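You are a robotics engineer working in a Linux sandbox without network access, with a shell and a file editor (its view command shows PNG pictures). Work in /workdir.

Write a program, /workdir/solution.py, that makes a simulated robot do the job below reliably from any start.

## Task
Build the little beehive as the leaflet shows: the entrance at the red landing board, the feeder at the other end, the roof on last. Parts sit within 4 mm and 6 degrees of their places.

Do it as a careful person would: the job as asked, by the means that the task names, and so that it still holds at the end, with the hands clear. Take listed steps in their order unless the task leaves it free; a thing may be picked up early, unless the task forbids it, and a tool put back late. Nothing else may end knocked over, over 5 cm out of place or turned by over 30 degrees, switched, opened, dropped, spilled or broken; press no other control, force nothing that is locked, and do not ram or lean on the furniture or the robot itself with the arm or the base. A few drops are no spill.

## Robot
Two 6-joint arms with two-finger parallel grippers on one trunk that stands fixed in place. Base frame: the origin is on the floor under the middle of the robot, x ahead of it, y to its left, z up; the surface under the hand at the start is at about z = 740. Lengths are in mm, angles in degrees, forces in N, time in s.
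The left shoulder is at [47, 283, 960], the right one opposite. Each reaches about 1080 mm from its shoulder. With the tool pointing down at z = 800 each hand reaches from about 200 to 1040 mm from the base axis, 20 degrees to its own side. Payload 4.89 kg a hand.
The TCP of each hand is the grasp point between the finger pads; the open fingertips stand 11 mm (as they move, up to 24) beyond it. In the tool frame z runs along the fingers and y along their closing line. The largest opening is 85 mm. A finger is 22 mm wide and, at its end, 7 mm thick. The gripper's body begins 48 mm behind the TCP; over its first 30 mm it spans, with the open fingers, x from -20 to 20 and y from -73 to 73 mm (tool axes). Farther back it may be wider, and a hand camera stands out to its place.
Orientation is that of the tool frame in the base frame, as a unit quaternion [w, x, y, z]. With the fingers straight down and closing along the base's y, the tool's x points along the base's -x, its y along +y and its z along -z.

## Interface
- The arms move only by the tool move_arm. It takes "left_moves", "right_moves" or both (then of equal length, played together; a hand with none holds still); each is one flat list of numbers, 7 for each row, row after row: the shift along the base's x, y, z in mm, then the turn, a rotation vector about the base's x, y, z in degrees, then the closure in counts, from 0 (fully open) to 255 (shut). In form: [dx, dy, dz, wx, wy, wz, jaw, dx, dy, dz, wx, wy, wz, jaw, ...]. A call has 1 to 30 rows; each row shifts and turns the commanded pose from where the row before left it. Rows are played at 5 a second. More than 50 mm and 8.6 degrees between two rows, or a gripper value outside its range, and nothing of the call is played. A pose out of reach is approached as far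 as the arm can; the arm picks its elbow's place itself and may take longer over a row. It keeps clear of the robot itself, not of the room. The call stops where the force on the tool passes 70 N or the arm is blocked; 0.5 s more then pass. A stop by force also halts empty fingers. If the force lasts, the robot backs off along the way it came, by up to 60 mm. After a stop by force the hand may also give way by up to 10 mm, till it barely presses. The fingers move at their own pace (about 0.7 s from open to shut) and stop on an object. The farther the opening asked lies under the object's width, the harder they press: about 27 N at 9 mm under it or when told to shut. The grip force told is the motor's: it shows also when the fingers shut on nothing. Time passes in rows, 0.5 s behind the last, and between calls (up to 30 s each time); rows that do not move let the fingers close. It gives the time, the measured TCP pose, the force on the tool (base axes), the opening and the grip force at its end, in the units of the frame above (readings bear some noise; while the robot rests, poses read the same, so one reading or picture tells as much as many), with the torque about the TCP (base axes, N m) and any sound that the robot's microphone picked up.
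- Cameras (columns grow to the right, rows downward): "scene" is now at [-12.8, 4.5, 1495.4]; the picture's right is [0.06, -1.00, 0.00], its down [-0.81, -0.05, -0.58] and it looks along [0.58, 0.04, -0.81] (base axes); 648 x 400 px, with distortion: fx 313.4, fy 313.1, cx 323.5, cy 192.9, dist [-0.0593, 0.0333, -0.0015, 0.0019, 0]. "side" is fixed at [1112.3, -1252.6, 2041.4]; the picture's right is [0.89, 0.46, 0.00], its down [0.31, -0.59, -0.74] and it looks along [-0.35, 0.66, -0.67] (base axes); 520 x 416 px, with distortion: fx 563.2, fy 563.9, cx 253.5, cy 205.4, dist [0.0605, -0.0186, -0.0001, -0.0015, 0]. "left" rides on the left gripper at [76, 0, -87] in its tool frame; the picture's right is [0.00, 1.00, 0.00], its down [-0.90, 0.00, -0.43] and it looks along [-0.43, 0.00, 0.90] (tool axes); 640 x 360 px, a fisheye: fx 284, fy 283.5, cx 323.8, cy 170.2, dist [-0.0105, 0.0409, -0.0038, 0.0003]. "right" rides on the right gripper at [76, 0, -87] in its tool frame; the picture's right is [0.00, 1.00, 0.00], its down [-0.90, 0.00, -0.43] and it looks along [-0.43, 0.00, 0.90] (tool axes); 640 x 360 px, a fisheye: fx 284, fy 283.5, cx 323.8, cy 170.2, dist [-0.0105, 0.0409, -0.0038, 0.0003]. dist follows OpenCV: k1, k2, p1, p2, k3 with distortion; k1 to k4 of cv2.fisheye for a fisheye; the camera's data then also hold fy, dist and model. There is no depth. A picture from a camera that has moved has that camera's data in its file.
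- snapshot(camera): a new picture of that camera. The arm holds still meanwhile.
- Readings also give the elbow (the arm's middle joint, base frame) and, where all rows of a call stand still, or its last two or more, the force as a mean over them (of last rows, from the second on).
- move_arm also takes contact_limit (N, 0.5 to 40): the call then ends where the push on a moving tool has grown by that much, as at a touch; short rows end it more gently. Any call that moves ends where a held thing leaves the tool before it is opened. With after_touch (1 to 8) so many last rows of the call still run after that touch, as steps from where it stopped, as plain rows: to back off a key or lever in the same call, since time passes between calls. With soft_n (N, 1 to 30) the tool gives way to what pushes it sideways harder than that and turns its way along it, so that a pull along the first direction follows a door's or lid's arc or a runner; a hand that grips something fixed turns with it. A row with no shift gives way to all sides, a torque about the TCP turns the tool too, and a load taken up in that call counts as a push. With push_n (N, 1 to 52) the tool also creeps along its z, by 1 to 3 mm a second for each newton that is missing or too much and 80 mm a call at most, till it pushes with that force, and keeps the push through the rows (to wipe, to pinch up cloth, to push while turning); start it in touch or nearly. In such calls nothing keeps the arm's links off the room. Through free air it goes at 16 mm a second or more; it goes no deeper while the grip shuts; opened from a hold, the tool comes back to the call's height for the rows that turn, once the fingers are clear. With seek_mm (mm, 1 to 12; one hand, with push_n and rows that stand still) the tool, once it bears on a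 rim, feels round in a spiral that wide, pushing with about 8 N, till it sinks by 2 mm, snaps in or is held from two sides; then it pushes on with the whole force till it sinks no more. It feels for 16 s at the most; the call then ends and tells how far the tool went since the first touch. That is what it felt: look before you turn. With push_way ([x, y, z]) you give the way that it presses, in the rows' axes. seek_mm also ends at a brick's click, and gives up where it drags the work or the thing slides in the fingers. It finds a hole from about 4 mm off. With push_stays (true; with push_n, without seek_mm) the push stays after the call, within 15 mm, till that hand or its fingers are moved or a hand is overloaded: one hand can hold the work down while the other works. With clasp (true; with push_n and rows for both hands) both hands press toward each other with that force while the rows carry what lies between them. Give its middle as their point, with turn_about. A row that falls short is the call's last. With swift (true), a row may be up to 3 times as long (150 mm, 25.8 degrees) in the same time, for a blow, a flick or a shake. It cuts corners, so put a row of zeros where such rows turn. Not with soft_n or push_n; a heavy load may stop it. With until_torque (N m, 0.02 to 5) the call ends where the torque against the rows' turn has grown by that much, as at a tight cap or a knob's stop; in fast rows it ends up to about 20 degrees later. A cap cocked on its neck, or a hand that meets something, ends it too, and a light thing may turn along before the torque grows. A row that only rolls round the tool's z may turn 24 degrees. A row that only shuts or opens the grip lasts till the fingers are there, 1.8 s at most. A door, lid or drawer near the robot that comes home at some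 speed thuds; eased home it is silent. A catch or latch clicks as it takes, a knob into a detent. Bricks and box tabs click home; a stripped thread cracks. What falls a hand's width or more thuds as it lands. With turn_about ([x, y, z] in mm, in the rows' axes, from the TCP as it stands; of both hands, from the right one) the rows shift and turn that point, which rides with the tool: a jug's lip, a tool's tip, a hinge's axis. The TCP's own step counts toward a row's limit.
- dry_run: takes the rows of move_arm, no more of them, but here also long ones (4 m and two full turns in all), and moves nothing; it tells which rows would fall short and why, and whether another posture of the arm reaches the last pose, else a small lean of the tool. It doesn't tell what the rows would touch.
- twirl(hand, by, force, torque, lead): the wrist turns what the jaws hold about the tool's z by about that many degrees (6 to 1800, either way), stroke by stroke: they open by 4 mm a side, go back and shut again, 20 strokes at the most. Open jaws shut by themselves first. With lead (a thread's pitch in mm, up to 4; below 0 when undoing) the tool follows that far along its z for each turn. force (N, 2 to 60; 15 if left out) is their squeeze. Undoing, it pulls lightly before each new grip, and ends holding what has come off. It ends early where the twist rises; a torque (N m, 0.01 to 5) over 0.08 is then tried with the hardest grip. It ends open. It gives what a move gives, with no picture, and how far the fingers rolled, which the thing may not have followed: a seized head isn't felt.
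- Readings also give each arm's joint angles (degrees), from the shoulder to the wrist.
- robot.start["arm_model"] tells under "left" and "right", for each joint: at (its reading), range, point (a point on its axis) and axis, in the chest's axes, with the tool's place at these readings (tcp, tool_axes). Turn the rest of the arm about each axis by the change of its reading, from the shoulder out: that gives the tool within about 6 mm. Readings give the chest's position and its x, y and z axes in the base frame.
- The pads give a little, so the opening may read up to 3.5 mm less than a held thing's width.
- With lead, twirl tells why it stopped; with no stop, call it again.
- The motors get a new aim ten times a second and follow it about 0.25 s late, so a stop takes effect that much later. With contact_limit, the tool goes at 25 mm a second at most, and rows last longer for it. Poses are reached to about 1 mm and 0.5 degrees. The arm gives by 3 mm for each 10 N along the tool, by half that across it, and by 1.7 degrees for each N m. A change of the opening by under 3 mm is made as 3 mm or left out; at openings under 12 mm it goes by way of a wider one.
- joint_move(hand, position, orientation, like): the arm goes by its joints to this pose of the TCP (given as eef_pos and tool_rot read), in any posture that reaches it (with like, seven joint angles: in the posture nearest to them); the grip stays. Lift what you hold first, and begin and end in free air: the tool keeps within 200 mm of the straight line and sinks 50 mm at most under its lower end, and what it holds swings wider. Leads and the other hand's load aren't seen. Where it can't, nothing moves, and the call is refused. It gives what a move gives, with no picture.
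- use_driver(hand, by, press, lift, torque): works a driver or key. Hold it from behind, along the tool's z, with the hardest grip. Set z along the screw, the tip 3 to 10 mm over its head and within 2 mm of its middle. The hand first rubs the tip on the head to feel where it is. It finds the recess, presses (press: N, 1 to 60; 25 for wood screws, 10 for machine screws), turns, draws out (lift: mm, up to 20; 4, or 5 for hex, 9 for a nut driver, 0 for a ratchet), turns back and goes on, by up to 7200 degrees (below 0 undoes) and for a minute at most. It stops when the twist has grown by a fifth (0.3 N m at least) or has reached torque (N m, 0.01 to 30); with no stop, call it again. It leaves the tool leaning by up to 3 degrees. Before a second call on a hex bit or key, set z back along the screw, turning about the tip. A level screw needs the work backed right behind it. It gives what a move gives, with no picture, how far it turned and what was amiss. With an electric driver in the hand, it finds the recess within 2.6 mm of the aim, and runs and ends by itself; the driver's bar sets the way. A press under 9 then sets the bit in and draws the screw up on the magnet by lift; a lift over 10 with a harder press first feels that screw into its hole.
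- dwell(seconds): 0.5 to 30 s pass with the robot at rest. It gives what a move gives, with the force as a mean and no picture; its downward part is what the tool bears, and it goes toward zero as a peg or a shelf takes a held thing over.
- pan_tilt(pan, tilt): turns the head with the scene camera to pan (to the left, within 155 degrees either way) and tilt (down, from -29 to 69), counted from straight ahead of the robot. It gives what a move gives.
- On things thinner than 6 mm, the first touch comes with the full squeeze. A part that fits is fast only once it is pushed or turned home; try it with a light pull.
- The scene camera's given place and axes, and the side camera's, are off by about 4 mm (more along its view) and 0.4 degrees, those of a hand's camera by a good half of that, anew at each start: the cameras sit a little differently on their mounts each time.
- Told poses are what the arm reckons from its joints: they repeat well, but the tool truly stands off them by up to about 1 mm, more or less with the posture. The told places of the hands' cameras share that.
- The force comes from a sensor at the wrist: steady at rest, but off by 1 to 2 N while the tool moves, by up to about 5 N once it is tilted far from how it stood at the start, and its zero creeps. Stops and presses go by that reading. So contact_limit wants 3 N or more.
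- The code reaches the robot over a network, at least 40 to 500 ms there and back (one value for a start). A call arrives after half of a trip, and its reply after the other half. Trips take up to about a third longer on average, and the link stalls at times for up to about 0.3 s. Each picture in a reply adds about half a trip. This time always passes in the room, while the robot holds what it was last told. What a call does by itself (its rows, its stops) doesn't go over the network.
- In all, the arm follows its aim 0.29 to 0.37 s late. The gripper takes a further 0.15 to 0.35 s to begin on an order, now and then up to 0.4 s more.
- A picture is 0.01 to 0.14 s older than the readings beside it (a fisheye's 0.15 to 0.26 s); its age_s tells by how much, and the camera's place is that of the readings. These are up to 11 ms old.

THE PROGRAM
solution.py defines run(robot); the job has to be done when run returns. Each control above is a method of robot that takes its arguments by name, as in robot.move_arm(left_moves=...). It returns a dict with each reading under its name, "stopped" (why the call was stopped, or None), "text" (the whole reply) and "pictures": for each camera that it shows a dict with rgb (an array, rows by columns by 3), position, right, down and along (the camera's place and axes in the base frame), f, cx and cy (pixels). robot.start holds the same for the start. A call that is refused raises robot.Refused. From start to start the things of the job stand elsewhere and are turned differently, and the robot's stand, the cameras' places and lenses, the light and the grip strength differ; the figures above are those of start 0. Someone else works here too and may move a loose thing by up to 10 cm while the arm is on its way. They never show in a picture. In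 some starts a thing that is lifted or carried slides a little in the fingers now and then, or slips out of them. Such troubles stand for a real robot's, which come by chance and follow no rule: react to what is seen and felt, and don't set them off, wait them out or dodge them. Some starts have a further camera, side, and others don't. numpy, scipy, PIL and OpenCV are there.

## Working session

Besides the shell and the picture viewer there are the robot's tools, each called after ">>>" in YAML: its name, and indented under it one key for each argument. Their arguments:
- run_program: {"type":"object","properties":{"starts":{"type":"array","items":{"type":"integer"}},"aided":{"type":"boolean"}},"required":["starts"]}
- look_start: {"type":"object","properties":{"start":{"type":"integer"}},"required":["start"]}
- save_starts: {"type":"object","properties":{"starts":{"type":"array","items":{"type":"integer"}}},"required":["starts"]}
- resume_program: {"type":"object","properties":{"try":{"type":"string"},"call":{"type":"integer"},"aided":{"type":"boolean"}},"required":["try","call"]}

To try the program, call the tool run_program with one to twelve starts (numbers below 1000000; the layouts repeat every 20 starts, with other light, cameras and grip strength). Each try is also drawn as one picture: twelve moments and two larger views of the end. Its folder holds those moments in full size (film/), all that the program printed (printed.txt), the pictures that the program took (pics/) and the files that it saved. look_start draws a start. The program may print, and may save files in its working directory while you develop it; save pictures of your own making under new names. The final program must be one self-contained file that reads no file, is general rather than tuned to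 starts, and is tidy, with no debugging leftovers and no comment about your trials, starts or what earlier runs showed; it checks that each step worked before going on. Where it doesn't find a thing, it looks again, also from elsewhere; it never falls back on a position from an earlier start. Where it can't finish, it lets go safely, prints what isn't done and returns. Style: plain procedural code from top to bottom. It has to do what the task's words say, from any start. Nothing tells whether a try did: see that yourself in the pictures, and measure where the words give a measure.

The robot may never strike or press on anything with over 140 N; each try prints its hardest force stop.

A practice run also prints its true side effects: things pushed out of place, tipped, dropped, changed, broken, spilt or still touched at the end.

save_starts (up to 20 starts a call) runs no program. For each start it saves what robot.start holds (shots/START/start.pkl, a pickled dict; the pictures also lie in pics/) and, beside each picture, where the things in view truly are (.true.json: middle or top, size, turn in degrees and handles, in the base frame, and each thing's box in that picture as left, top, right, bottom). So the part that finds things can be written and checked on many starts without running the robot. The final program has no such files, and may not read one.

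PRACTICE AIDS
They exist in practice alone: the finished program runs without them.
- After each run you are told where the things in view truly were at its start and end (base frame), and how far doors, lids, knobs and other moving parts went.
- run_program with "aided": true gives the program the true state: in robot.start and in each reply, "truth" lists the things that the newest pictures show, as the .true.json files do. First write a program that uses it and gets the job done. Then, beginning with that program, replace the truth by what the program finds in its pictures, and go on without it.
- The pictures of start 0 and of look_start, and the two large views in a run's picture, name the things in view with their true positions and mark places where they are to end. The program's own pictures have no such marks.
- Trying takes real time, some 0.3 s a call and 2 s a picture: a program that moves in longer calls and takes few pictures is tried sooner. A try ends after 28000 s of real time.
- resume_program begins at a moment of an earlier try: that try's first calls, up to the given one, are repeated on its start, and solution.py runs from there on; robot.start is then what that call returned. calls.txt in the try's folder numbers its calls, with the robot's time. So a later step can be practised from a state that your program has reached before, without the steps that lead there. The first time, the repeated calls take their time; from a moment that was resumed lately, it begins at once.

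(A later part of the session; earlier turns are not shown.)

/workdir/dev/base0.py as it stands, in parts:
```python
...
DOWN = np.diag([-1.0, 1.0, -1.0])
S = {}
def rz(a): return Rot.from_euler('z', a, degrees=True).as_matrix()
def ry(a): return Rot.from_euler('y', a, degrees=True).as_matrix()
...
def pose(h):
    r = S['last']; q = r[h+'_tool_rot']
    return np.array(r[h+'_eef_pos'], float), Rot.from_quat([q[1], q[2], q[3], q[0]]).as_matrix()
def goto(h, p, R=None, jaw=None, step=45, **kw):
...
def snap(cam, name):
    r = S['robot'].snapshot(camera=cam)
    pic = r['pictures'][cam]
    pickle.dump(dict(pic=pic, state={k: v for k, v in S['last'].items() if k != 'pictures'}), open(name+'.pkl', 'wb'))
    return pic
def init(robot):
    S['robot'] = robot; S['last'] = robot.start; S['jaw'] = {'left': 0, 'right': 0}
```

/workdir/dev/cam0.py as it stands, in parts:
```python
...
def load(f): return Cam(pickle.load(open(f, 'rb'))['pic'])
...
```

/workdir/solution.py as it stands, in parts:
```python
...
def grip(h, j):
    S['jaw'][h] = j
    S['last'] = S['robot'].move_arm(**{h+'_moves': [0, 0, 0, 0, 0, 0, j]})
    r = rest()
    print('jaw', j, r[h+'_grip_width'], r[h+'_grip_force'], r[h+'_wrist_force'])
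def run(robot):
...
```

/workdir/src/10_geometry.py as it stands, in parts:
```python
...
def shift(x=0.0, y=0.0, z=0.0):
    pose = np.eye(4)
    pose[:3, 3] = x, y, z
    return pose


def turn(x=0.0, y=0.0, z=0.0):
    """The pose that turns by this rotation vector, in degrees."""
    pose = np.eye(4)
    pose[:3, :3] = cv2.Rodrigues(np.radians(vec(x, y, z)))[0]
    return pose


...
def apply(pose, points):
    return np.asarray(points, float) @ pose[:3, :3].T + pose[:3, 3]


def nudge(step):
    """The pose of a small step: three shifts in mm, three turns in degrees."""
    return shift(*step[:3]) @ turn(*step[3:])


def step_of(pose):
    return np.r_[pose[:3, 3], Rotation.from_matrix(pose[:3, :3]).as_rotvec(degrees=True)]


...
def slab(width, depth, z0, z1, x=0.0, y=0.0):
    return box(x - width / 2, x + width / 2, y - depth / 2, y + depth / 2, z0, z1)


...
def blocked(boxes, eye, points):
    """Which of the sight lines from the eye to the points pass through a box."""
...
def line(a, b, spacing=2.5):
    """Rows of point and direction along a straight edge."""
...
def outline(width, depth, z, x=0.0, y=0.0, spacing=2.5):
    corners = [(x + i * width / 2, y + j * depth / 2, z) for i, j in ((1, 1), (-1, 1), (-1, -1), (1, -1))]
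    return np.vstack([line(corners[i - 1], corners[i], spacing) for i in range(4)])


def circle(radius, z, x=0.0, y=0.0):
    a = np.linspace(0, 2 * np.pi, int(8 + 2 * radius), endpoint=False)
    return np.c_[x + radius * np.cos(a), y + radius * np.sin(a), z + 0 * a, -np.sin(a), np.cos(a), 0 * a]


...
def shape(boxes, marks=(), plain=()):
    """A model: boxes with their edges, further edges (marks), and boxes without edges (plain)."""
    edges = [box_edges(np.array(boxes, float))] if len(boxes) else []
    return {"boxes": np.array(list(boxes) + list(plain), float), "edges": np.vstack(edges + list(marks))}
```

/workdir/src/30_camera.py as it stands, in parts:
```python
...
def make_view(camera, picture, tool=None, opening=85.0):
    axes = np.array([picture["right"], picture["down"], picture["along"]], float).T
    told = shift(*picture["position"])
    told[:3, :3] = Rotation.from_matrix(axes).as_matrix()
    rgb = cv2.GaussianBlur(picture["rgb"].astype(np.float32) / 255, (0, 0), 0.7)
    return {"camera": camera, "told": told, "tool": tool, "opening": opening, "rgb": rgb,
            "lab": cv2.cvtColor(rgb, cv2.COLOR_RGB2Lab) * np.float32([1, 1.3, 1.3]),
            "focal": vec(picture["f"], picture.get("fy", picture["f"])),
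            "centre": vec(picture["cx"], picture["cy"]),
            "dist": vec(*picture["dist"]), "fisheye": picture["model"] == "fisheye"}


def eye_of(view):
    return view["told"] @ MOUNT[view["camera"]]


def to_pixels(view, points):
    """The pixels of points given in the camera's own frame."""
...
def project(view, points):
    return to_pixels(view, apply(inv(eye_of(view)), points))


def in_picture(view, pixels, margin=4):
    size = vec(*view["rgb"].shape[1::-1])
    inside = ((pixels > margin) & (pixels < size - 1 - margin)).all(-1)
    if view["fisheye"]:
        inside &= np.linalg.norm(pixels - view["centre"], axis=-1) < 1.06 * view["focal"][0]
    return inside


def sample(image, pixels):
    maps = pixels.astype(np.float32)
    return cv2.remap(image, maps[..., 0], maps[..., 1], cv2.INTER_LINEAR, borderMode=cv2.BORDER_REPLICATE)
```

View /workdir/v/a.png

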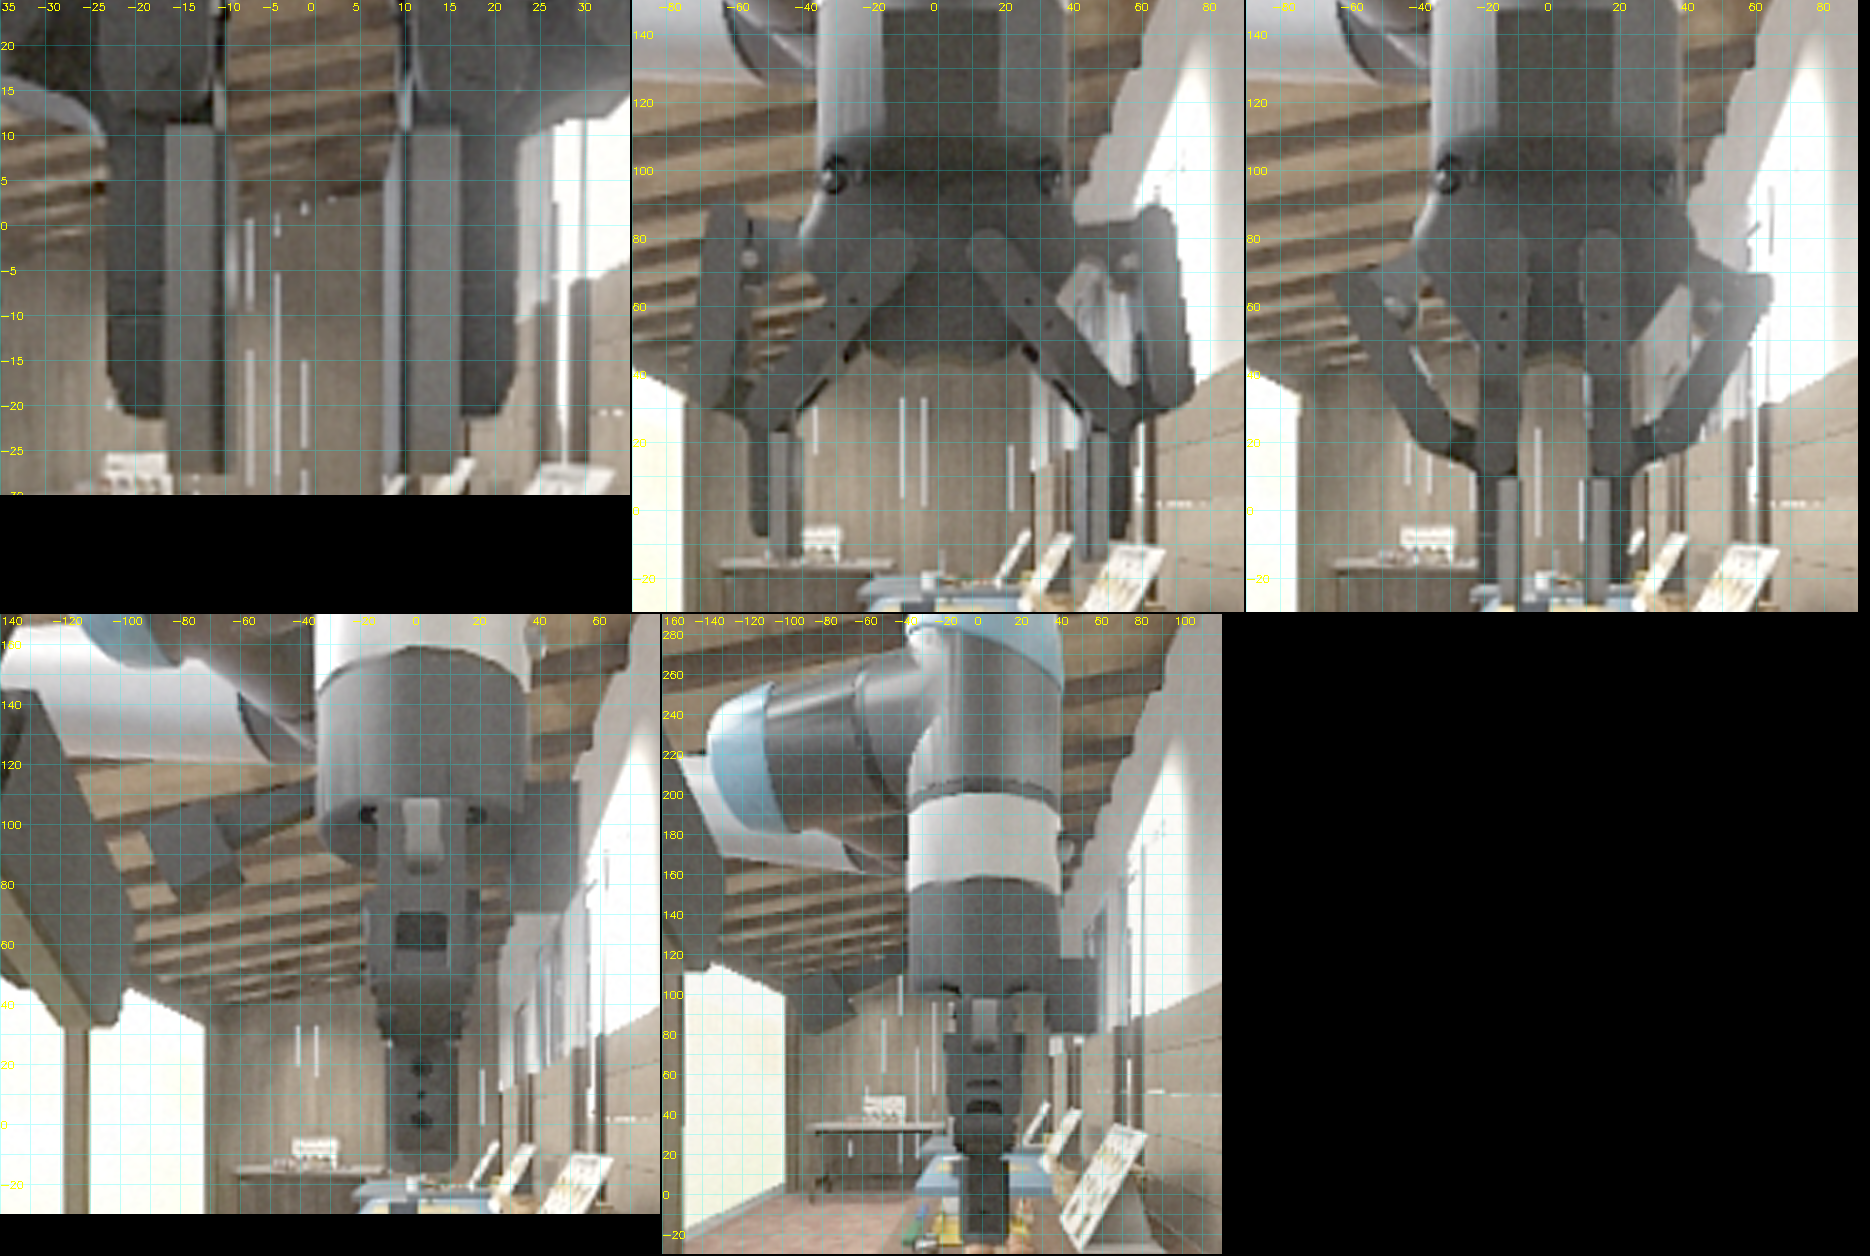

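View /workdir/v/b.png

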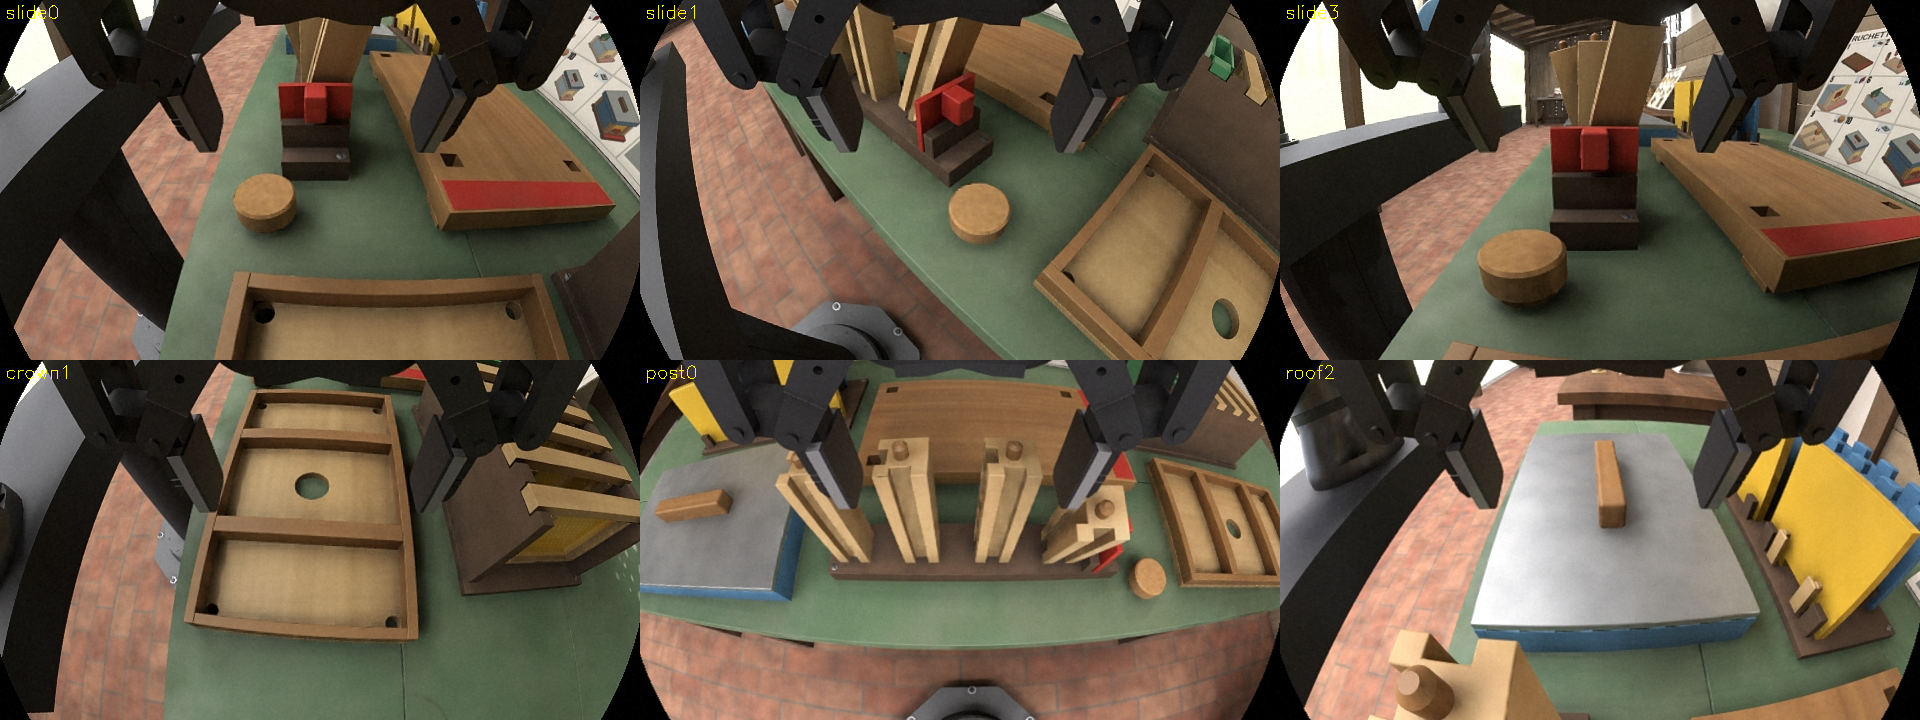

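```bash
cd /workdir; cat > src/20_models.py <<'EOF'
# ---------------------------------------------------------------- the kit and the hand
# The hive's frame lies on the floor board, midway between the mortises, x toward the entrance.
# Each part's frame lies at the middle of its foot, x along its length and z up.

HALF_LENGTH, HALF_WIDTH = 117.0, 67.0  # from the hive's middle to a post's
WALL_HEIGHT = 110.0
NOTCHES = (-90.0, -54.0, -18.0, 18.0, 54.0, 90.0)
NOTCH_DEPTH = 9.0
CORNERS = ((1, 1), (-1, 1), (-1, -1), (1, -1))
MORTISES = [outline(14.5, 14.5, 0, i * HALF_LENGTH, j * HALF_WIDTH, 1.5) for i, j in CORNERS]

MODELS = {
    "floor": shape([], MORTISES + [outline(307, 175, 0, 13.5), outline(26, 168, 0, 153)],
                   [slab(307, 175, -16, 0, 13.5)]),
    "post": shape([box(-7, 14, -7, 14, 0, 110), box(-14, -7, 5.5, 14, 0, 110), box(5.5, 14, -14, -7, 0, 110),
                   box(-14, -5.5, -14, -5.5, 0, 110)], plain=[slab(14, 14, -14, 0), slab(8, 8, 110, 121)]),
    "side wall": shape([slab(219, 10, 0, WALL_HEIGHT - NOTCH_DEPTH)]
                       + [slab(18, 10, 0, WALL_HEIGHT, x) for x in (-72, -36, 0, 36, 72)]
                       + [box(s * 99, s * 109.5, -5, 5, 0, WALL_HEIGHT) for s in (-1, 1)]),
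    "plain wall": shape([slab(117, 10, 0, WALL_HEIGHT)]),
    "entrance wall": shape([slab(117, 10, 11, WALL_HEIGHT)]
                           + [box(s * 17, s * 58.5, -5, 5, 0, 11) for s in (-1, 1)]
                           + [box(s * 20, s * 32, -15, -10.5, 0, 32) for s in (-1, 1)]
                           + [box(s * 26, s * 32, -10.5, -5, 0, 32) for s in (-1, 1)]),
    "slide": shape([slab(50, 4, 0, 46), box(-6, 6, -20, -2, 26, 46)]),
    "feeder": shape([slab(103, 2, 0, 94, 0, s * 11) for s in (-1, 1)] + [slab(2, 24, 0, 94, s * 50.5) for s in (-1, 1)]
                    + [slab(103, 24, 0, 2)] + [box(s * 51.5, s * 72, -8, 8, 85, 94) for s in (-1, 1)]),
    "frame": shape([slab(144, 16, 83, 92), slab(103, 12, 0, 6)] + [slab(7, 16, 6, 83, s * 48) for s in (-1, 1)],
                   plain=[slab(89, 2, 6, 83)]),
    "crown board": shape([slab(264, 162, 0, 6)] + [slab(264, 8, 6, 24, 0, s * 77) for s in (-1, 1)]
                         + [slab(8, 162, 6, 24, s * 128) for s in (-1, 1)]
                         + [slab(12, 146, 6, 24, s * 48) for s in (-1, 1)], [circle(15, 6)]),
    "cork": shape([], [circle(18, 22)], [slab(26, 26, 0, 22)]),
    "roof": shape([slab(290, 190, 0, 34), slab(110, 16, 34, 56)]),
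}

HAND_BODY = [box(-20, 20, -40, 40, -95, -48), box(-38, 38, -38, 38, -290, -82), box(-57, -30, -20, 20, -114, -70)]
HAND_CAMERA = [box(58, 94, -16, 16, -106, -72), box(30, 70, -12, 12, -114, -94)]


def tip_reach(opening):
    """How far the fingertips stand beyond the TCP at this opening."""
    swing = 5.8 + opening / 2
    return -32.6 + np.sqrt(57.0 ** 2 - (swing - 12.0) ** 2)


def finger_boxes(opening):
    half, tip = opening / 2, tip_reach(opening)
    boxes = []
    for s in (-1, 1):
        boxes += [box(-11, 11, s * half, s * (half + 7.5), tip - 37.5, tip),
                  box(-11, 11, s * half, s * (half + 14), tip - 50, tip - 6.5),
                  box(-14, 14, s * half, s * (half + 32), tip - 55, tip - 39)]
        for part in np.linspace(0, 0.75, 4):
            inner = half * (1 - part - 0.25)
            outer = (half + 32) + (part + 0.25) * (max(half + 32, 66) - half - 32)
            low = tip - 52
            boxes.append(box(-20, 20, s * inner, s * outer, low + (-75 - low) * (part + 0.25), low + (-75 - low) * part))
    return boxes


def pad_model(opening):
    half, tip = opening / 2, tip_reach(opening)
    return shape([box(-11, 11, s * half, s * (half + 7.5), tip - 37.5, tip) for s in (-1, 1)])


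EOF
cat > src/40_fit.py <<'EOF'
# ---------------------------------------------------------------- fitting models to the edges in pictures
# A thing is a dict with its kind, its model and its pose; while "hand" is set, the pose is in that tool's frame.

def make_thing(kind, pose):
    return {"kind": kind, "model": MODELS[kind], "pose": pose, "hand": None}


def pose_in(view, thing):
    return view["tool"] @ thing["pose"] if thing["hand"] else thing["pose"]


def hidden(view, points, things):
    """Which points the things or the hand's own fingers hide in this view."""
    eye = eye_of(view)[:3, 3]
    solids = [(pose_in(view, t), t["model"]["boxes"]) for t in things if t["hand"] in (None, view["camera"])]
    if view["tool"] is not None:
        fingers = np.array(finger_boxes(view["opening"]) + HAND_BODY[:2], float)
        solids.append((view["tool"], fingers + vec(-0.7, 0.7)))
    covered = np.zeros(len(points), bool)
    for pose, boxes in solids:
        back = inv(pose)
        covered[~covered] = blocked(boxes, apply(back, eye), apply(back, points[~covered]))
    return covered


def edge_profiles(view, thing, others, reach):
    """The thing's visible edge samples, with the picture's edge strength across each of them."""
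    pose, edges = pose_in(view, thing), thing["model"]["edges"]
    points = apply(pose, edges[:, :3])
    pixels = project(view, points)
    along = project(view, points + edges[:, 3:] @ pose[:3, :3].T) - pixels
    scale = view["focal"][0] / np.linalg.norm(points - eye_of(view)[:3, 3], axis=1)
    keep = in_picture(view, pixels) & (np.linalg.norm(along, axis=1) > 0.25 * scale)
    keep[keep] = ~hidden(view, points[keep], [thing] + [t for t in others if t is not thing])
    if keep.sum() < 3:
        return None
    pixels, along = pixels[keep], along[keep] / np.linalg.norm(along[keep], axis=1, keepdims=True)
    normal = along[:, ::-1] * vec(-1, 1)
    across = np.arange(-reach - 1, reach + 1.1, 0.5)
    track = pixels[:, None] + across[None, :, None] * normal[:, None]
    colours = sum(sample(view["lab"], track + slip * along[:, None]) for slip in (-1.5, 0, 1.5)) / 3
    strength = np.linalg.norm(colours[:, 2:] - colours[:, :-2], axis=2)
    return {"view": view, "thing": thing, "local": edges[keep, :3], "index": np.flatnonzero(keep), "pixels": pixels,
            "normal": normal, "across": across[1:-1], "strength": strength, "scale": scale[keep]}


def edge_peaks(seen):
    """The sub-pixel places and the weights of the maxima of edge strength."""
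    strength = seen["strength"]
    before, middle, after = strength[:, :-2], strength[:, 1:-1], strength[:, 2:]
    is_peak = (middle > before) & (middle >= after)
    bend = np.minimum(before - 2 * middle + after, -1e-6)
    seen["place"] = seen["across"][1:-1] + np.where(is_peak, 0.25 * (before - after) / bend, 0)
    seen["weight"] = is_peak * middle ** 2 / (middle ** 2 + 2.0 ** 2) * middle / (middle + 4)


def edge_offsets(seen, pose, eye):
    pixels = to_pixels(seen["view"], apply(inv(eye) @ pose, seen["local"]))
    return ((pixels - seen["pixels"]) * seen["normal"]).sum(1)


def offset_slopes(seen, of_camera=False):
    """How the edge samples move across their edges for a step of the thing or of the camera."""
    pose, eye = pose_in(seen["view"], seen["thing"]), eye_of(seen["view"])
    steps = [nudge(0.05 * row) for row in np.eye(6)]
    if of_camera:
        return np.stack([edge_offsets(seen, pose, eye @ s) for s in steps], 1) / 0.05
    return np.stack([edge_offsets(seen, pose @ s, eye) for s in steps], 1) / 0.05


def pull(seen, offsets, width):
    """For each sample, the way to its likeliest edge and the trust in it."""
    miss = seen["place"] - offsets[:, None]
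    liking = seen["weight"] * np.exp(-0.5 * (miss / width) ** 2)
    best = liking.argmax(1)[:, None]
    return np.take_along_axis(miss, best, 1)[:, 0], np.take_along_axis(liking, best, 1)[:, 0]


def search_step(seens, spread, rng):
    """The step, within about the spread, that lays the most samples on edges."""
    slopes = np.vstack([offset_slopes(s) for s in seens])
    place, weight = (np.vstack([s[key] for s in seens]) for key in ("place", "weight"))
    chosen = rng.permutation(len(slopes))[:500]
    slopes, place, weight = slopes[chosen], place[chosen], weight[chosen]
    across = seens[0]["across"]
    steps, rows = np.zeros((1, 6)), np.arange(len(slopes))
    for width, size, count in ((2.0, 1.0, 3000), (1.5, 0.3, 1500), (1.0, 0.12, 1000), (0.8, 0.05, 600)):
        table = (weight[:, None] * np.exp(-0.5 * ((place[:, None] - across[None, :, None]) / width) ** 2)).max(2)
        table[:, [0, -1]] = 0
        steps = np.vstack([steps, steps[rng.integers(len(steps), size=count)] + rng.normal(size=(count, 6)) * spread * size])
        cells = np.clip(np.rint((steps @ slopes.T - across[0]) * 2).astype(int), 0, len(across) - 1)
        score = table[rows, cells].mean(1) - 0.004 * ((steps / spread) ** 2).sum(1)
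        steps = steps[np.argsort(-score)[:max(1, count // 60)]]
    return steps[0]


def gather(views, thing, others, reach):
    seens = [s for s in (edge_profiles(view, thing, others, reach) for view in views) if s]
    for seen in seens:
        edge_peaks(seen)
    return seens


def fit(thing, views, spread, others=(), search=True):
    """Moves the thing's pose onto the edges in the views. The spread tells how far off it may be,
    along and about its own axes. Gives the share of its samples that then lie on edges."""
    spread = np.maximum(vec(*spread), 1e-3)
    first = thing["pose"]
    seens = gather(views, thing, others, 4)
    if seens and search:
        slopes = np.vstack([offset_slopes(s) for s in seens])
        reach = int(np.clip(2.5 * np.percentile(np.linalg.norm(slopes * spread, axis=1), 90), 4, 40))
        thing["pose"] = first @ nudge(search_step(gather(views, thing, others, reach), spread, np.random.default_rng(1)))
    for width in (1.5, 1.0, 0.8):
        seens = gather(views, thing, others, 4)
        if not seens:
            return 0.0
        slopes = [offset_slopes(s) for s in seens]
        step, so_far = np.zeros(6), step_of(inv(first) @ thing["pose"])
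        for _ in range(5):
            lhs, rhs = np.diag(spread ** -2), -(so_far + step) / spread ** 2
            for seen, slope in zip(seens, slopes):
                miss, trust = pull(seen, slope @ step, width)
                lhs, rhs = lhs + (slope.T * trust) @ slope, rhs + (slope.T * trust) @ miss
            step = step + np.linalg.solve(lhs, rhs)
        thing["pose"] = thing["pose"] @ nudge(step)
    return float(np.concatenate([pull(s, slope @ step, 0.8)[1] for s, slope in zip(seens, slopes)]).mean())


def calibrate(views, things, others=()):
    """Fits the things' poses and the hand cameras' mounts together."""
    hands = sorted({view["camera"] for view in views})
    spread = np.r_[np.tile([2.5, 2.5, 2.5, 0.3, 0.3, 0.3], len(hands)), np.tile([10, 10, 10, 0.05, 0.05, 5], len(things)),
                   np.tile([0.3, 0.3, 0.3, 0.02, 0.02, 0.02], len(views))]
    slack = np.zeros((len(views), 6))  # each view's own error
    for width in (3.0, 2.0, 1.5, 1.0, 0.8, 0.8):
        terms = []
        for v, view in enumerate(views):
            for t, thing in enumerate(things):
                for seen in gather([view], thing, list(things) + list(others), 8):
                    slope = np.zeros((len(seen["local"]), len(spread) // 6, 6))
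                    slope[:, hands.index(view["camera"])] = slope[:, v - len(views)] = offset_slopes(seen, True)
                    slope[:, len(hands) + t] = offset_slopes(seen)
                    terms.append((seen, slope.reshape(len(slope), -1)))
        so_far = np.r_[np.ravel([step_of(MOUNT[h]) for h in hands]), np.zeros(6 * (len(things) + len(views)))]
        step = np.r_[np.zeros(6 * (len(hands) + len(things))), slack.ravel()]
        for _ in range(5):
            lhs, rhs = np.diag(spread ** -2), -(so_far + step) / spread ** 2
            for seen, slope in terms:
                miss, trust = pull(seen, slope @ step, width)
                lhs, rhs = lhs + (slope.T * trust) @ slope, rhs + (slope.T * trust) @ miss
            step = step + np.linalg.solve(lhs, rhs)
        steps = step.reshape(-1, 6)
        slack = steps[-len(views):]
        for hand, change in zip(hands, steps):
            MOUNT[hand] = MOUNT[hand] @ nudge(change)
        for thing, change in zip(things, steps[len(hands):]):
            thing["pose"] = thing["pose"] @ nudge(change)
    return slack


EOF
cat > dev/lib.py <<'EOF'
import glob, pickle, sys
for _f in sorted(glob.glob('/workdir/src/*.py')):
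    exec(compile(open(_f).read(), _f, 'exec'))
def qpose(st, h):
    q = st[h+'_tool_rot']; T = shift(*st[h+'_eef_pos']); T[:3, :3] = Rotation.from_quat([q[1], q[2], q[3], q[0]]).as_matrix(); return T
def loadv(f, h=None):
    d = pickle.load(open(f, 'rb')); st = d['state']
    if h is None: h = min(('left', 'right'), key=lambda h: np.linalg.norm(np.array(st[h+'_eef_pos'])-d['pic']['position']))
    v = make_view(h, d['pic'], qpose(st, h), st[h+'_grip_width']); v['raw'] = d['pic']['rgb']; v['name'] = f.split('/')[-1][:-4]; v['state'] = st
    return v
def draw(view, things, others=(), sc=3, crop=True, gamma=0.8):
    raw = view.get('raw', (view['rgb']*255).astype(np.uint8))
    im = cv2.resize((255*(raw[:, :, ::-1]/255.)**gamma).astype(np.uint8), None, fx=sc, fy=sc, interpolation=cv2.INTER_CUBIC)
    allp = []
    for t in things:
        for s in gather([view], t, list(things)+list(others), 4):
            miss, trust = pull(s, np.zeros(len(s['local'])), 0.8)
            for p, tr in zip(s['pixels'], trust):
                q = (p+.5)*sc-.5; allp.append(q)
                cv2.circle(im, (int(q[0]*16), int(q[1]*16)), 16, (255, 255, 0) if tr > .25 else (255, 0, 255), -1, cv2.LINE_AA, 4)
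    if crop and allp:
        a = np.maximum(np.min(allp, 0)-25, 0).astype(int); b = (np.max(allp, 0)+25).astype(int)
        im = im[a[1]:b[1], a[0]:b[0]]
    im = im[::-1, ::-1].copy() if view['fisheye'] else im.copy()
    cv2.putText(im, view.get('name', ''), (3, 14), 0, .5, (0, 255, 255), 1)
    return im
def pack(ims, W=1900):
    rows = [[]]
    for i in ims:
        if i.shape[1] > W: i = i[:, :W-2]
        if sum(k.shape[1]+2 for k in rows[-1])+i.shape[1]+2 > W: rows.append([])
        rows[-1].append(i)
    out = []
    for l in rows:
        if not l: continue
        H = max(i.shape[0] for i in l); r = np.hstack([cv2.copyMakeBorder(i, 0, H-i.shape[0]+2, 0, 2, 0) for i in l]); out.append(r)
    W = max(r.shape[1] for r in out)
    return np.vstack([cv2.copyMakeBorder(r, 0, 0, 0, W-r.shape[1], 0) for r in out])
def ortho(view, pose, ra, rb, sc=4, grid=10, gamma=.7):
    s = np.arange(ra[0], ra[1], 1/sc); t = np.arange(rb[1], rb[0], -1/sc)
    P = np.stack(np.broadcast_arrays(s[None, :], t[:, None], 0.), -1)
    uv = project(view, apply(pose, P)).astype(np.float32)
    raw = view.get('raw', (view['rgb']*255).astype(np.uint8))
    im = cv2.remap((255*(raw[:, :, ::-1]/255.)**gamma).astype(np.uint8), uv[..., 0], uv[..., 1], cv2.INTER_CUBIC)
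    ov = im.copy()
    for v in np.arange(np.ceil(ra[0]/grid)*grid, ra[1], grid):
        x = int(round((v-ra[0])*sc)); cv2.line(ov, (x, 0), (x, im.shape[0]), (255, 255, 0), 1)
    for v in np.arange(np.ceil(rb[0]/grid)*grid, rb[1], grid):
        y = int(round((rb[1]-v)*sc)); cv2.line(ov, (0, y), (im.shape[1], y), (255, 255, 0), 1)
    im = cv2.addWeighted(im, .78, ov, .22, 0)
    lab = grid*max(1, int(np.ceil(36/(grid*sc))))
    for v in np.arange(np.ceil(ra[0]/lab)*lab, ra[1], lab): cv2.putText(im, '%d' % v, (int((v-ra[0])*sc)-8, 10), 0, .35, (0, 255, 255), 1)
    for v in np.arange(np.ceil(rb[0]/lab)*lab, rb[1], lab): cv2.putText(im, '%d' % v, (0, int((rb[1]-v)*sc)+4), 0, .35, (0, 255, 255), 1)
    return im
def fmt(T): return np.round(np.r_[T[:3, 3], Rotation.from_matrix(T[:3, :3]).as_euler('xyz', degrees=True)], 2).tolist()
np.set_printoptions(suppress=True, precision=2, linewidth=170)
def dimfit(builder, dims, groups, free, its=4, others=()):
    """groups: (views, pose, hand, spread); builder(dims) -> model; fits the dims named in free"""
    things = [dict(kind='x', model=builder(dims), pose=g[1], hand=g[2]) for g in groups]
    for it in range(its):
        m0 = builder(dims); 
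        for t in things: t['model'] = m0
        dE = []
        for k in free:
            d = dict(dims); d[k] += 1e-4; e = builder(d)['edges']
            if e.shape != m0['edges'].shape:
                d[k] -= 2e-4; e = builder(d)['edges']; dE.append(-(e[:, :3]-m0['edges'][:, :3])/1e-4)
            else: dE.append((e[:, :3]-m0['edges'][:, :3])/1e-4)
        terms = []; n = len(free)+6*len(things)
        for i, (t, g) in enumerate(zip(things, groups)):
            if it == 0: fit(t, g[0], g[3], list(things)+list(others))
            for s in gather(g[0], t, list(things)+list(others), 6):
                J = np.zeros((len(s['local']), n)); J[:, len(free)+6*i:len(free)+6*i+6] = offset_slopes(s)
                for j, de in enumerate(dE):
                    s2 = dict(s); s2['local'] = s['local']+.05*de[s['index']]
                    J[:, j] = edge_offsets(s2, pose_in(s['view'], t), eye_of(s['view']))/.05
                terms.append((s, J))
        sp = np.r_[np.full(len(free), 3.), np.ravel([np.maximum(g[3], 1e-3) for g in groups])]; x = np.zeros(n)
        for _ in range(8):
            A, b = np.diag(sp**-2), -x/sp**2
            for s, J in terms:
                miss, tr = pull(s, J@x, [2.5, 1.5, 1, 1, 1, 1, 1, 1][it]); A = A+(J.T*tr)@J; b = b+(J.T*tr)@miss
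            x = x+np.linalg.solve(A, b)
        for j, k in enumerate(free): dims[k] += x[j]
        for i, t in enumerate(things): t['pose'] = t['pose']@nudge(x[len(free)+6*i:len(free)+6*i+6])
    sd = np.sqrt(np.diag(np.linalg.inv(A)))*.5
    print({k: '%.2f+-%.2f' % (dims[k], sd[j]) for j, k in enumerate(free)})
    m0 = builder(dims)
    for t in things: t['model'] = m0; print('  pose', fmt(t['pose']))
    return things
EOF
cat > dev/t1.py <<'EOF'
exec(open('/workdir/dev/lib.py').read())
import time
R='runs/005_start16/'
V=[loadv(R+f'cal{h}{i}.pkl') for h in('left','right') for i in (0,1,2,3,4,5)]
for v in V[:2]+V[6:8]: print(fmt(inv(v['tool'])@v['told']))
fl=make_thing('floor',shift(535,10,756)@turn(z=-90))
t0=time.time(); print(fit(fl,V[:2],(4,4,3,.1,.1,1)),fmt(fl['pose']),time.time()-t0)
print(calibrate(V,[fl]),time.time()-t0); print(fmt(fl['pose']),fmt(MOUNT['left']),fmt(MOUNT['right']))
def b(d):
    M=[outline(d['m'],d['m'],0,i*d['L'],j*d['W'],1.5) for i,j in CORNERS]
    return shape([],M+[outline(d['x1']-d['x0'],d['w'],0,(d['x1']+d['x0'])/2),outline(d['r1']-d['r0'],d['rw'],0,(d['r1']+d['r0'])/2)],[slab(307,175,-16,0,13.5)])
D=dict(m=14.5,L=117,W=67,x0=-140,x1=167,w=175,r0=140,r1=166,rw=168)
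for k in range(3):
    fl,=dimfit(b,D,[(V,fl['pose'],None,(2,2,2,.01,.01,1))],list(D))
    s=calibrate(V,[fl]); print(fmt(fl['pose']),fmt(MOUNT['left']),fmt(MOUNT['right']))
print(s)
pickle.dump(MOUNT,open('dev/mount16.pkl','wb'))
cv2.imwrite('v/a.png',pack([draw(v,[fl],sc=2.5) for v in V[6:10]]))
EOF
python3 dev/t1.py
```

```text
[75.1, -0.1, -87.2, -25.52, -0.02, 90.1]
[76.1, -0.64, -87.4, -25.47, -0.08, 90.08]
[76.5, -0.27, -86.9, -25.49, -0.03, 90.05]
[75.53, -0.65, -86.72, -25.4, 0.04, 90.09]
0.47340776267116585 [538.14, 6.68, 767.25, 0.02, 0.15, -90.08] 0.07585883140563965
[[-0.02 -0.97  0.22  0.02 -0.   -0.  ]
 [ 0.91  0.28 -0.33 -0.01  0.02  0.  ]
 [-0.    0.64  0.01 -0.01 -0.    0.  ]
 [ 0.04 -0.75  0.16  0.02  0.    0.  ]
 [-0.9   0.18 -0.19 -0.   -0.02 -0.  ]
 [ 0.01  0.71  0.04 -0.02 -0.   -0.  ]
 [ 0.21  0.7   0.33 -0.02  0.01 -0.  ]
 [ 0.8   0.52 -0.18 -0.01  0.02  0.  ]
 [ 0.67 -0.55 -0.    0.01  0.01  0.  ]
 [-0.11 -0.24  0.04  0.01 -0.    0.  ]
 [-0.92  0.33 -0.29 -0.01 -0.02 -0.  ]
 [-0.63 -0.65 -0.04  0.01 -0.01 -0.  ]] 0.26705074310302734
[534.71, 10.04, 776.59, 0.02, -0.04, -90.25] [2.29, 6.45, -6.39, -0.09, 0.04, 0.2] [1.15, 6.99, -10.16, -0.44, -0.0, 0.08]
{'m': '14.51+-0.05', 'L': '117.77+-0.03', 'W': '67.36+-0.05', 'x0': '-137.66+-0.07', 'x1': '166.99+-0.06', 'w': '173.65+-0.08', 'r0': '139.66+-0.06', 'r1': '166.10+-0.06', 'rw': '170.46+-0.13'}
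  pose [535.04, 9.78, 776.9, 0.02, -0.04, -90.26]
[534.75, 9.77, 763.03, 0.01, 0.01, -90.19] [1.52, 0.99, 5.87, -0.03, 0.15, 0.15] [1.43, 1.89, 2.21, -0.28, -0.06, 0.03]
{'m': '14.51+-0.05', 'L': '117.77+-0.03', 'W': '66.63+-0.04', 'x0': '-137.69+-0.06', 'x1': '167.02+-0.06', 'w': '173.40+-0.07', 'r0': '139.69+-0.06', 'r1': '167.00+-0.06', 'rw': '170.70+-0.12'}
  pose [534.91, 9.82, 763.1, 0.01, 0.03, -90.19]
[534.77, 9.81, 763.22, 0.04, 0.06, -90.22] [1.62, 1.13, 6.09, -0.03, 0.14, 0.19] [1.17, 2.31, 2.35, -0.24, -0.01, 0.07]
{'m': '14.50+-0.05', 'L': '117.62+-0.03', 'W': '66.41+-0.04', 'x0': '-137.50+-0.06', 'x1': '166.83+-0.06', 'w': '173.00+-0.07', 'r0': '139.52+-0.06', 'r1': '166.83+-0.06', 'rw': '170.50+-0.12'}
  pose [534.89, 9.81, 763.32, 0.04, 0.07, -90.22]
[534.77, 9.81, 763.56, 0.04, 0.07, -90.21] [1.66, 1.43, 6.34, -0.03, 0.14, 0.18] [1.07, 2.49, 2.63, -0.25, 0.01, 0.06]
[[-0.17 -0.65 -0.2   0.02 -0.    0.  ]
 [ 0.8  -0.25  0.2   0.    0.02 -0.  ]
 [ 0.6   0.53 -0.15 -0.01  0.01  0.  ]
 [ 0.32 -0.17  0.07  0.    0.01  0.  ]
 [-0.99 -0.2   0.19  0.   -0.03  0.  ]
 [-0.53  0.77 -0.02 -0.02 -0.01 -0.  ]
 [ 0.11  1.03  0.04 -0.02  0.   -0.  ]
 [ 0.8  -0.12  0.08 -0.    0.02  0.  ]
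 [ 0.19 -0.57 -0.13  0.01  0.01 -0.  ]
 [-0.11  0.51 -0.13 -0.01 -0.   -0.  ]
 [-0.93 -0.15  0.31  0.   -0.02  0.  ]
 [-0.04 -0.67 -0.13  0.02 -0.    0.  ]]
```

View /workdir/v/a.png

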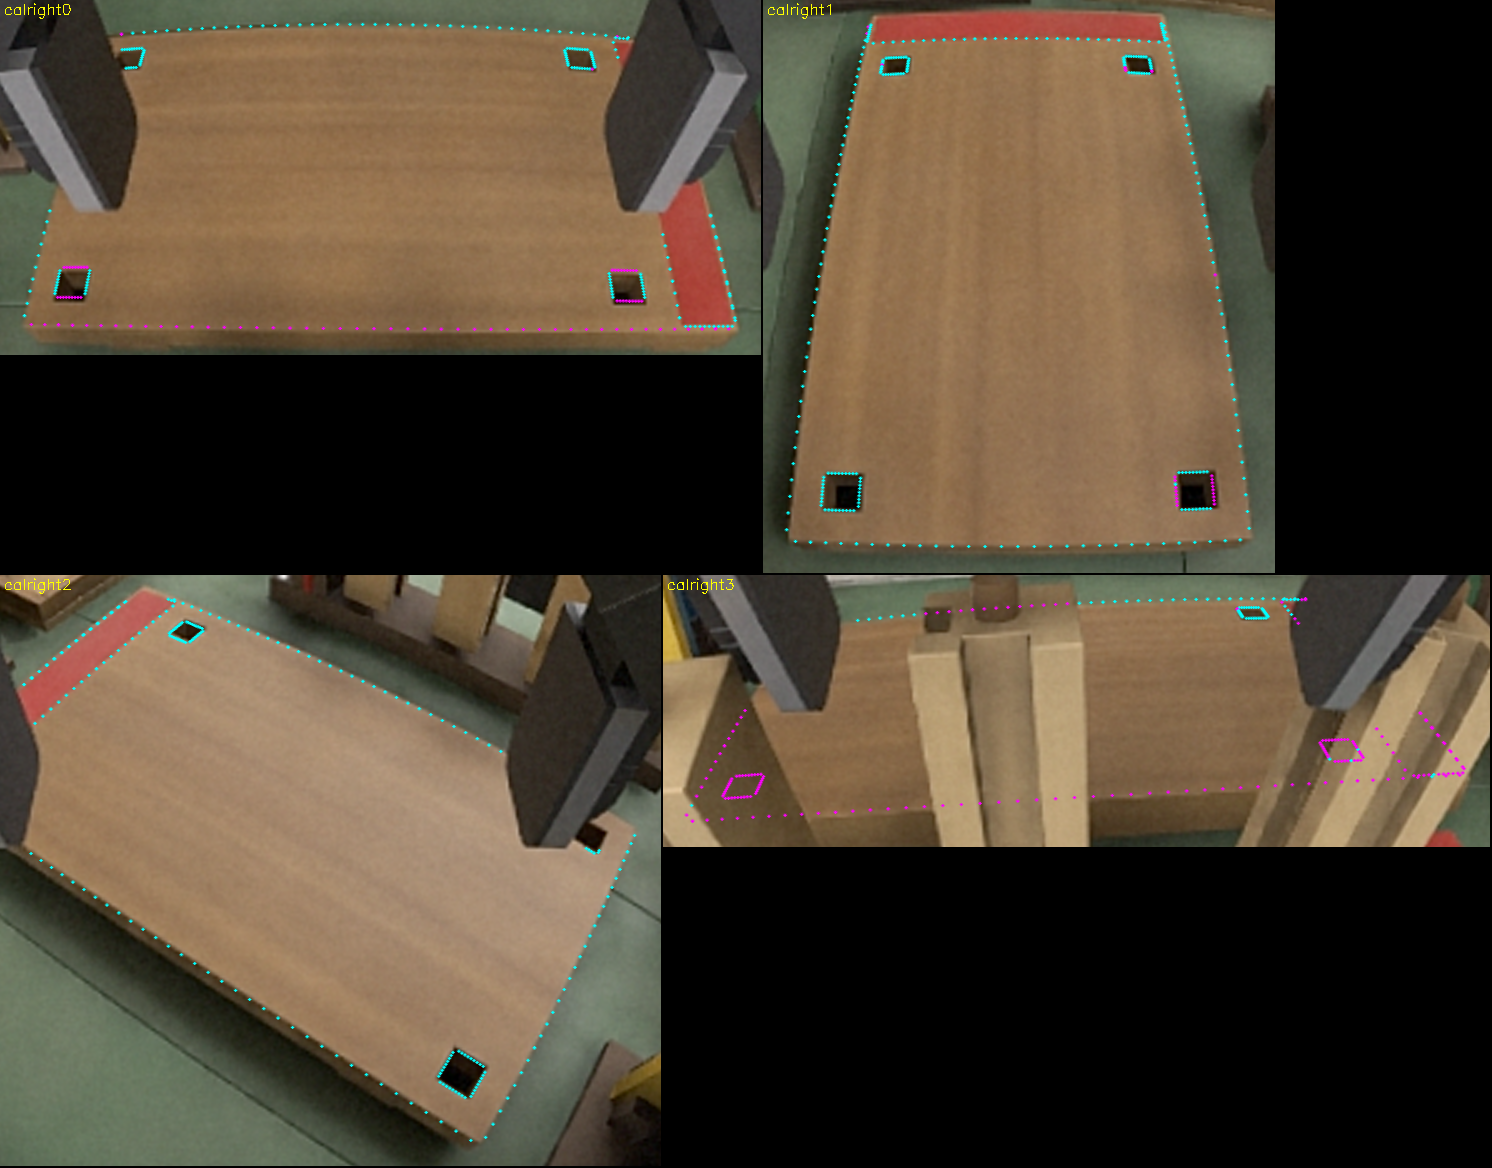

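```bash
cd /workdir; cat dev/base0.py > solution.py; cat >> solution.py <<'EOF'
def rest(t=0.5):
    S['last'] = S['robot'].dwell(seconds=t); return S['last']
def aim(h, target, dist, yaw, tilt, name, jaw=0, pitch=0):
    R = rz(yaw) @ ry(-tilt) @ DOWN
    al = R @ Rot.from_euler('y', -pitch, degrees=True).apply([-0.43, 0, 0.903])
    p = np.array(target) - al*dist - R @ np.array([76, 0, -87])
    goto(h, p, R, jaw); r = rest(4)
    print(name, p.round(), r[h+'_eef_pos'], r[h+'_joint angles'])
    snap(h, name)
def run(robot):
    init(robot)
    goto('right', [560, -400, 1050], DOWN)
    h = 'left'
    for p, step in (([520, 0, 1000], 45), ([520, 100, 1000], 10), ([520, 100, 950], 45), ([520.5, 100, 950], 45)):
        r = goto(h, p, DOWN, step=step); print(r['clock'], r[h+'_eef_pos'], r[h+'_tool_rot'], r[h+'_wrist_force'])
        for i in range(6):
            r = rest(); print('  ', r['clock'], r[h+'_eef_pos'], r[h+'_tool_rot'], r[h+'_wrist_force'])
        for i in range(2): print(robot.snapshot(camera=h)['pictures'][h]['position'])
    for h in ('left', 'right'):
        s = 1 if h == 'left' else -1
        goto(h, [520, 0, 1000], DOWN)
        for i, (yaw, tilt, dist, pitch) in enumerate([(0, 0, 330, 12), (0, 0, 260, 0), (0, -20, 300, 12), (90, 0, 330, 12), (90, 25, 330, 10), (90, -20, 330, 10), (135, 0, 330, 12), (45, 0, 330, 20), (-45, 0, 330, 20), (-90, 0, 330, 12), (-90, 25, 330, 12), (-90, 0, 250, 12), (-170, 0, 330, 12), (-90, 0, 400, 25)]):
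            if i == 1: aim(h, [535, 0, 856], dist, s*yaw, tilt, f'cal{h}{i}', pitch=20)
            else: aim(h, [535, 0, 756], dist, s*yaw, tilt, f'cal{h}{i}', pitch=pitch)
        goto(h, [520, 0, 1050], DOWN)
        goto(h, [560, 400*s, 1050], DOWN)
EOF
```

```text
(no output)
```

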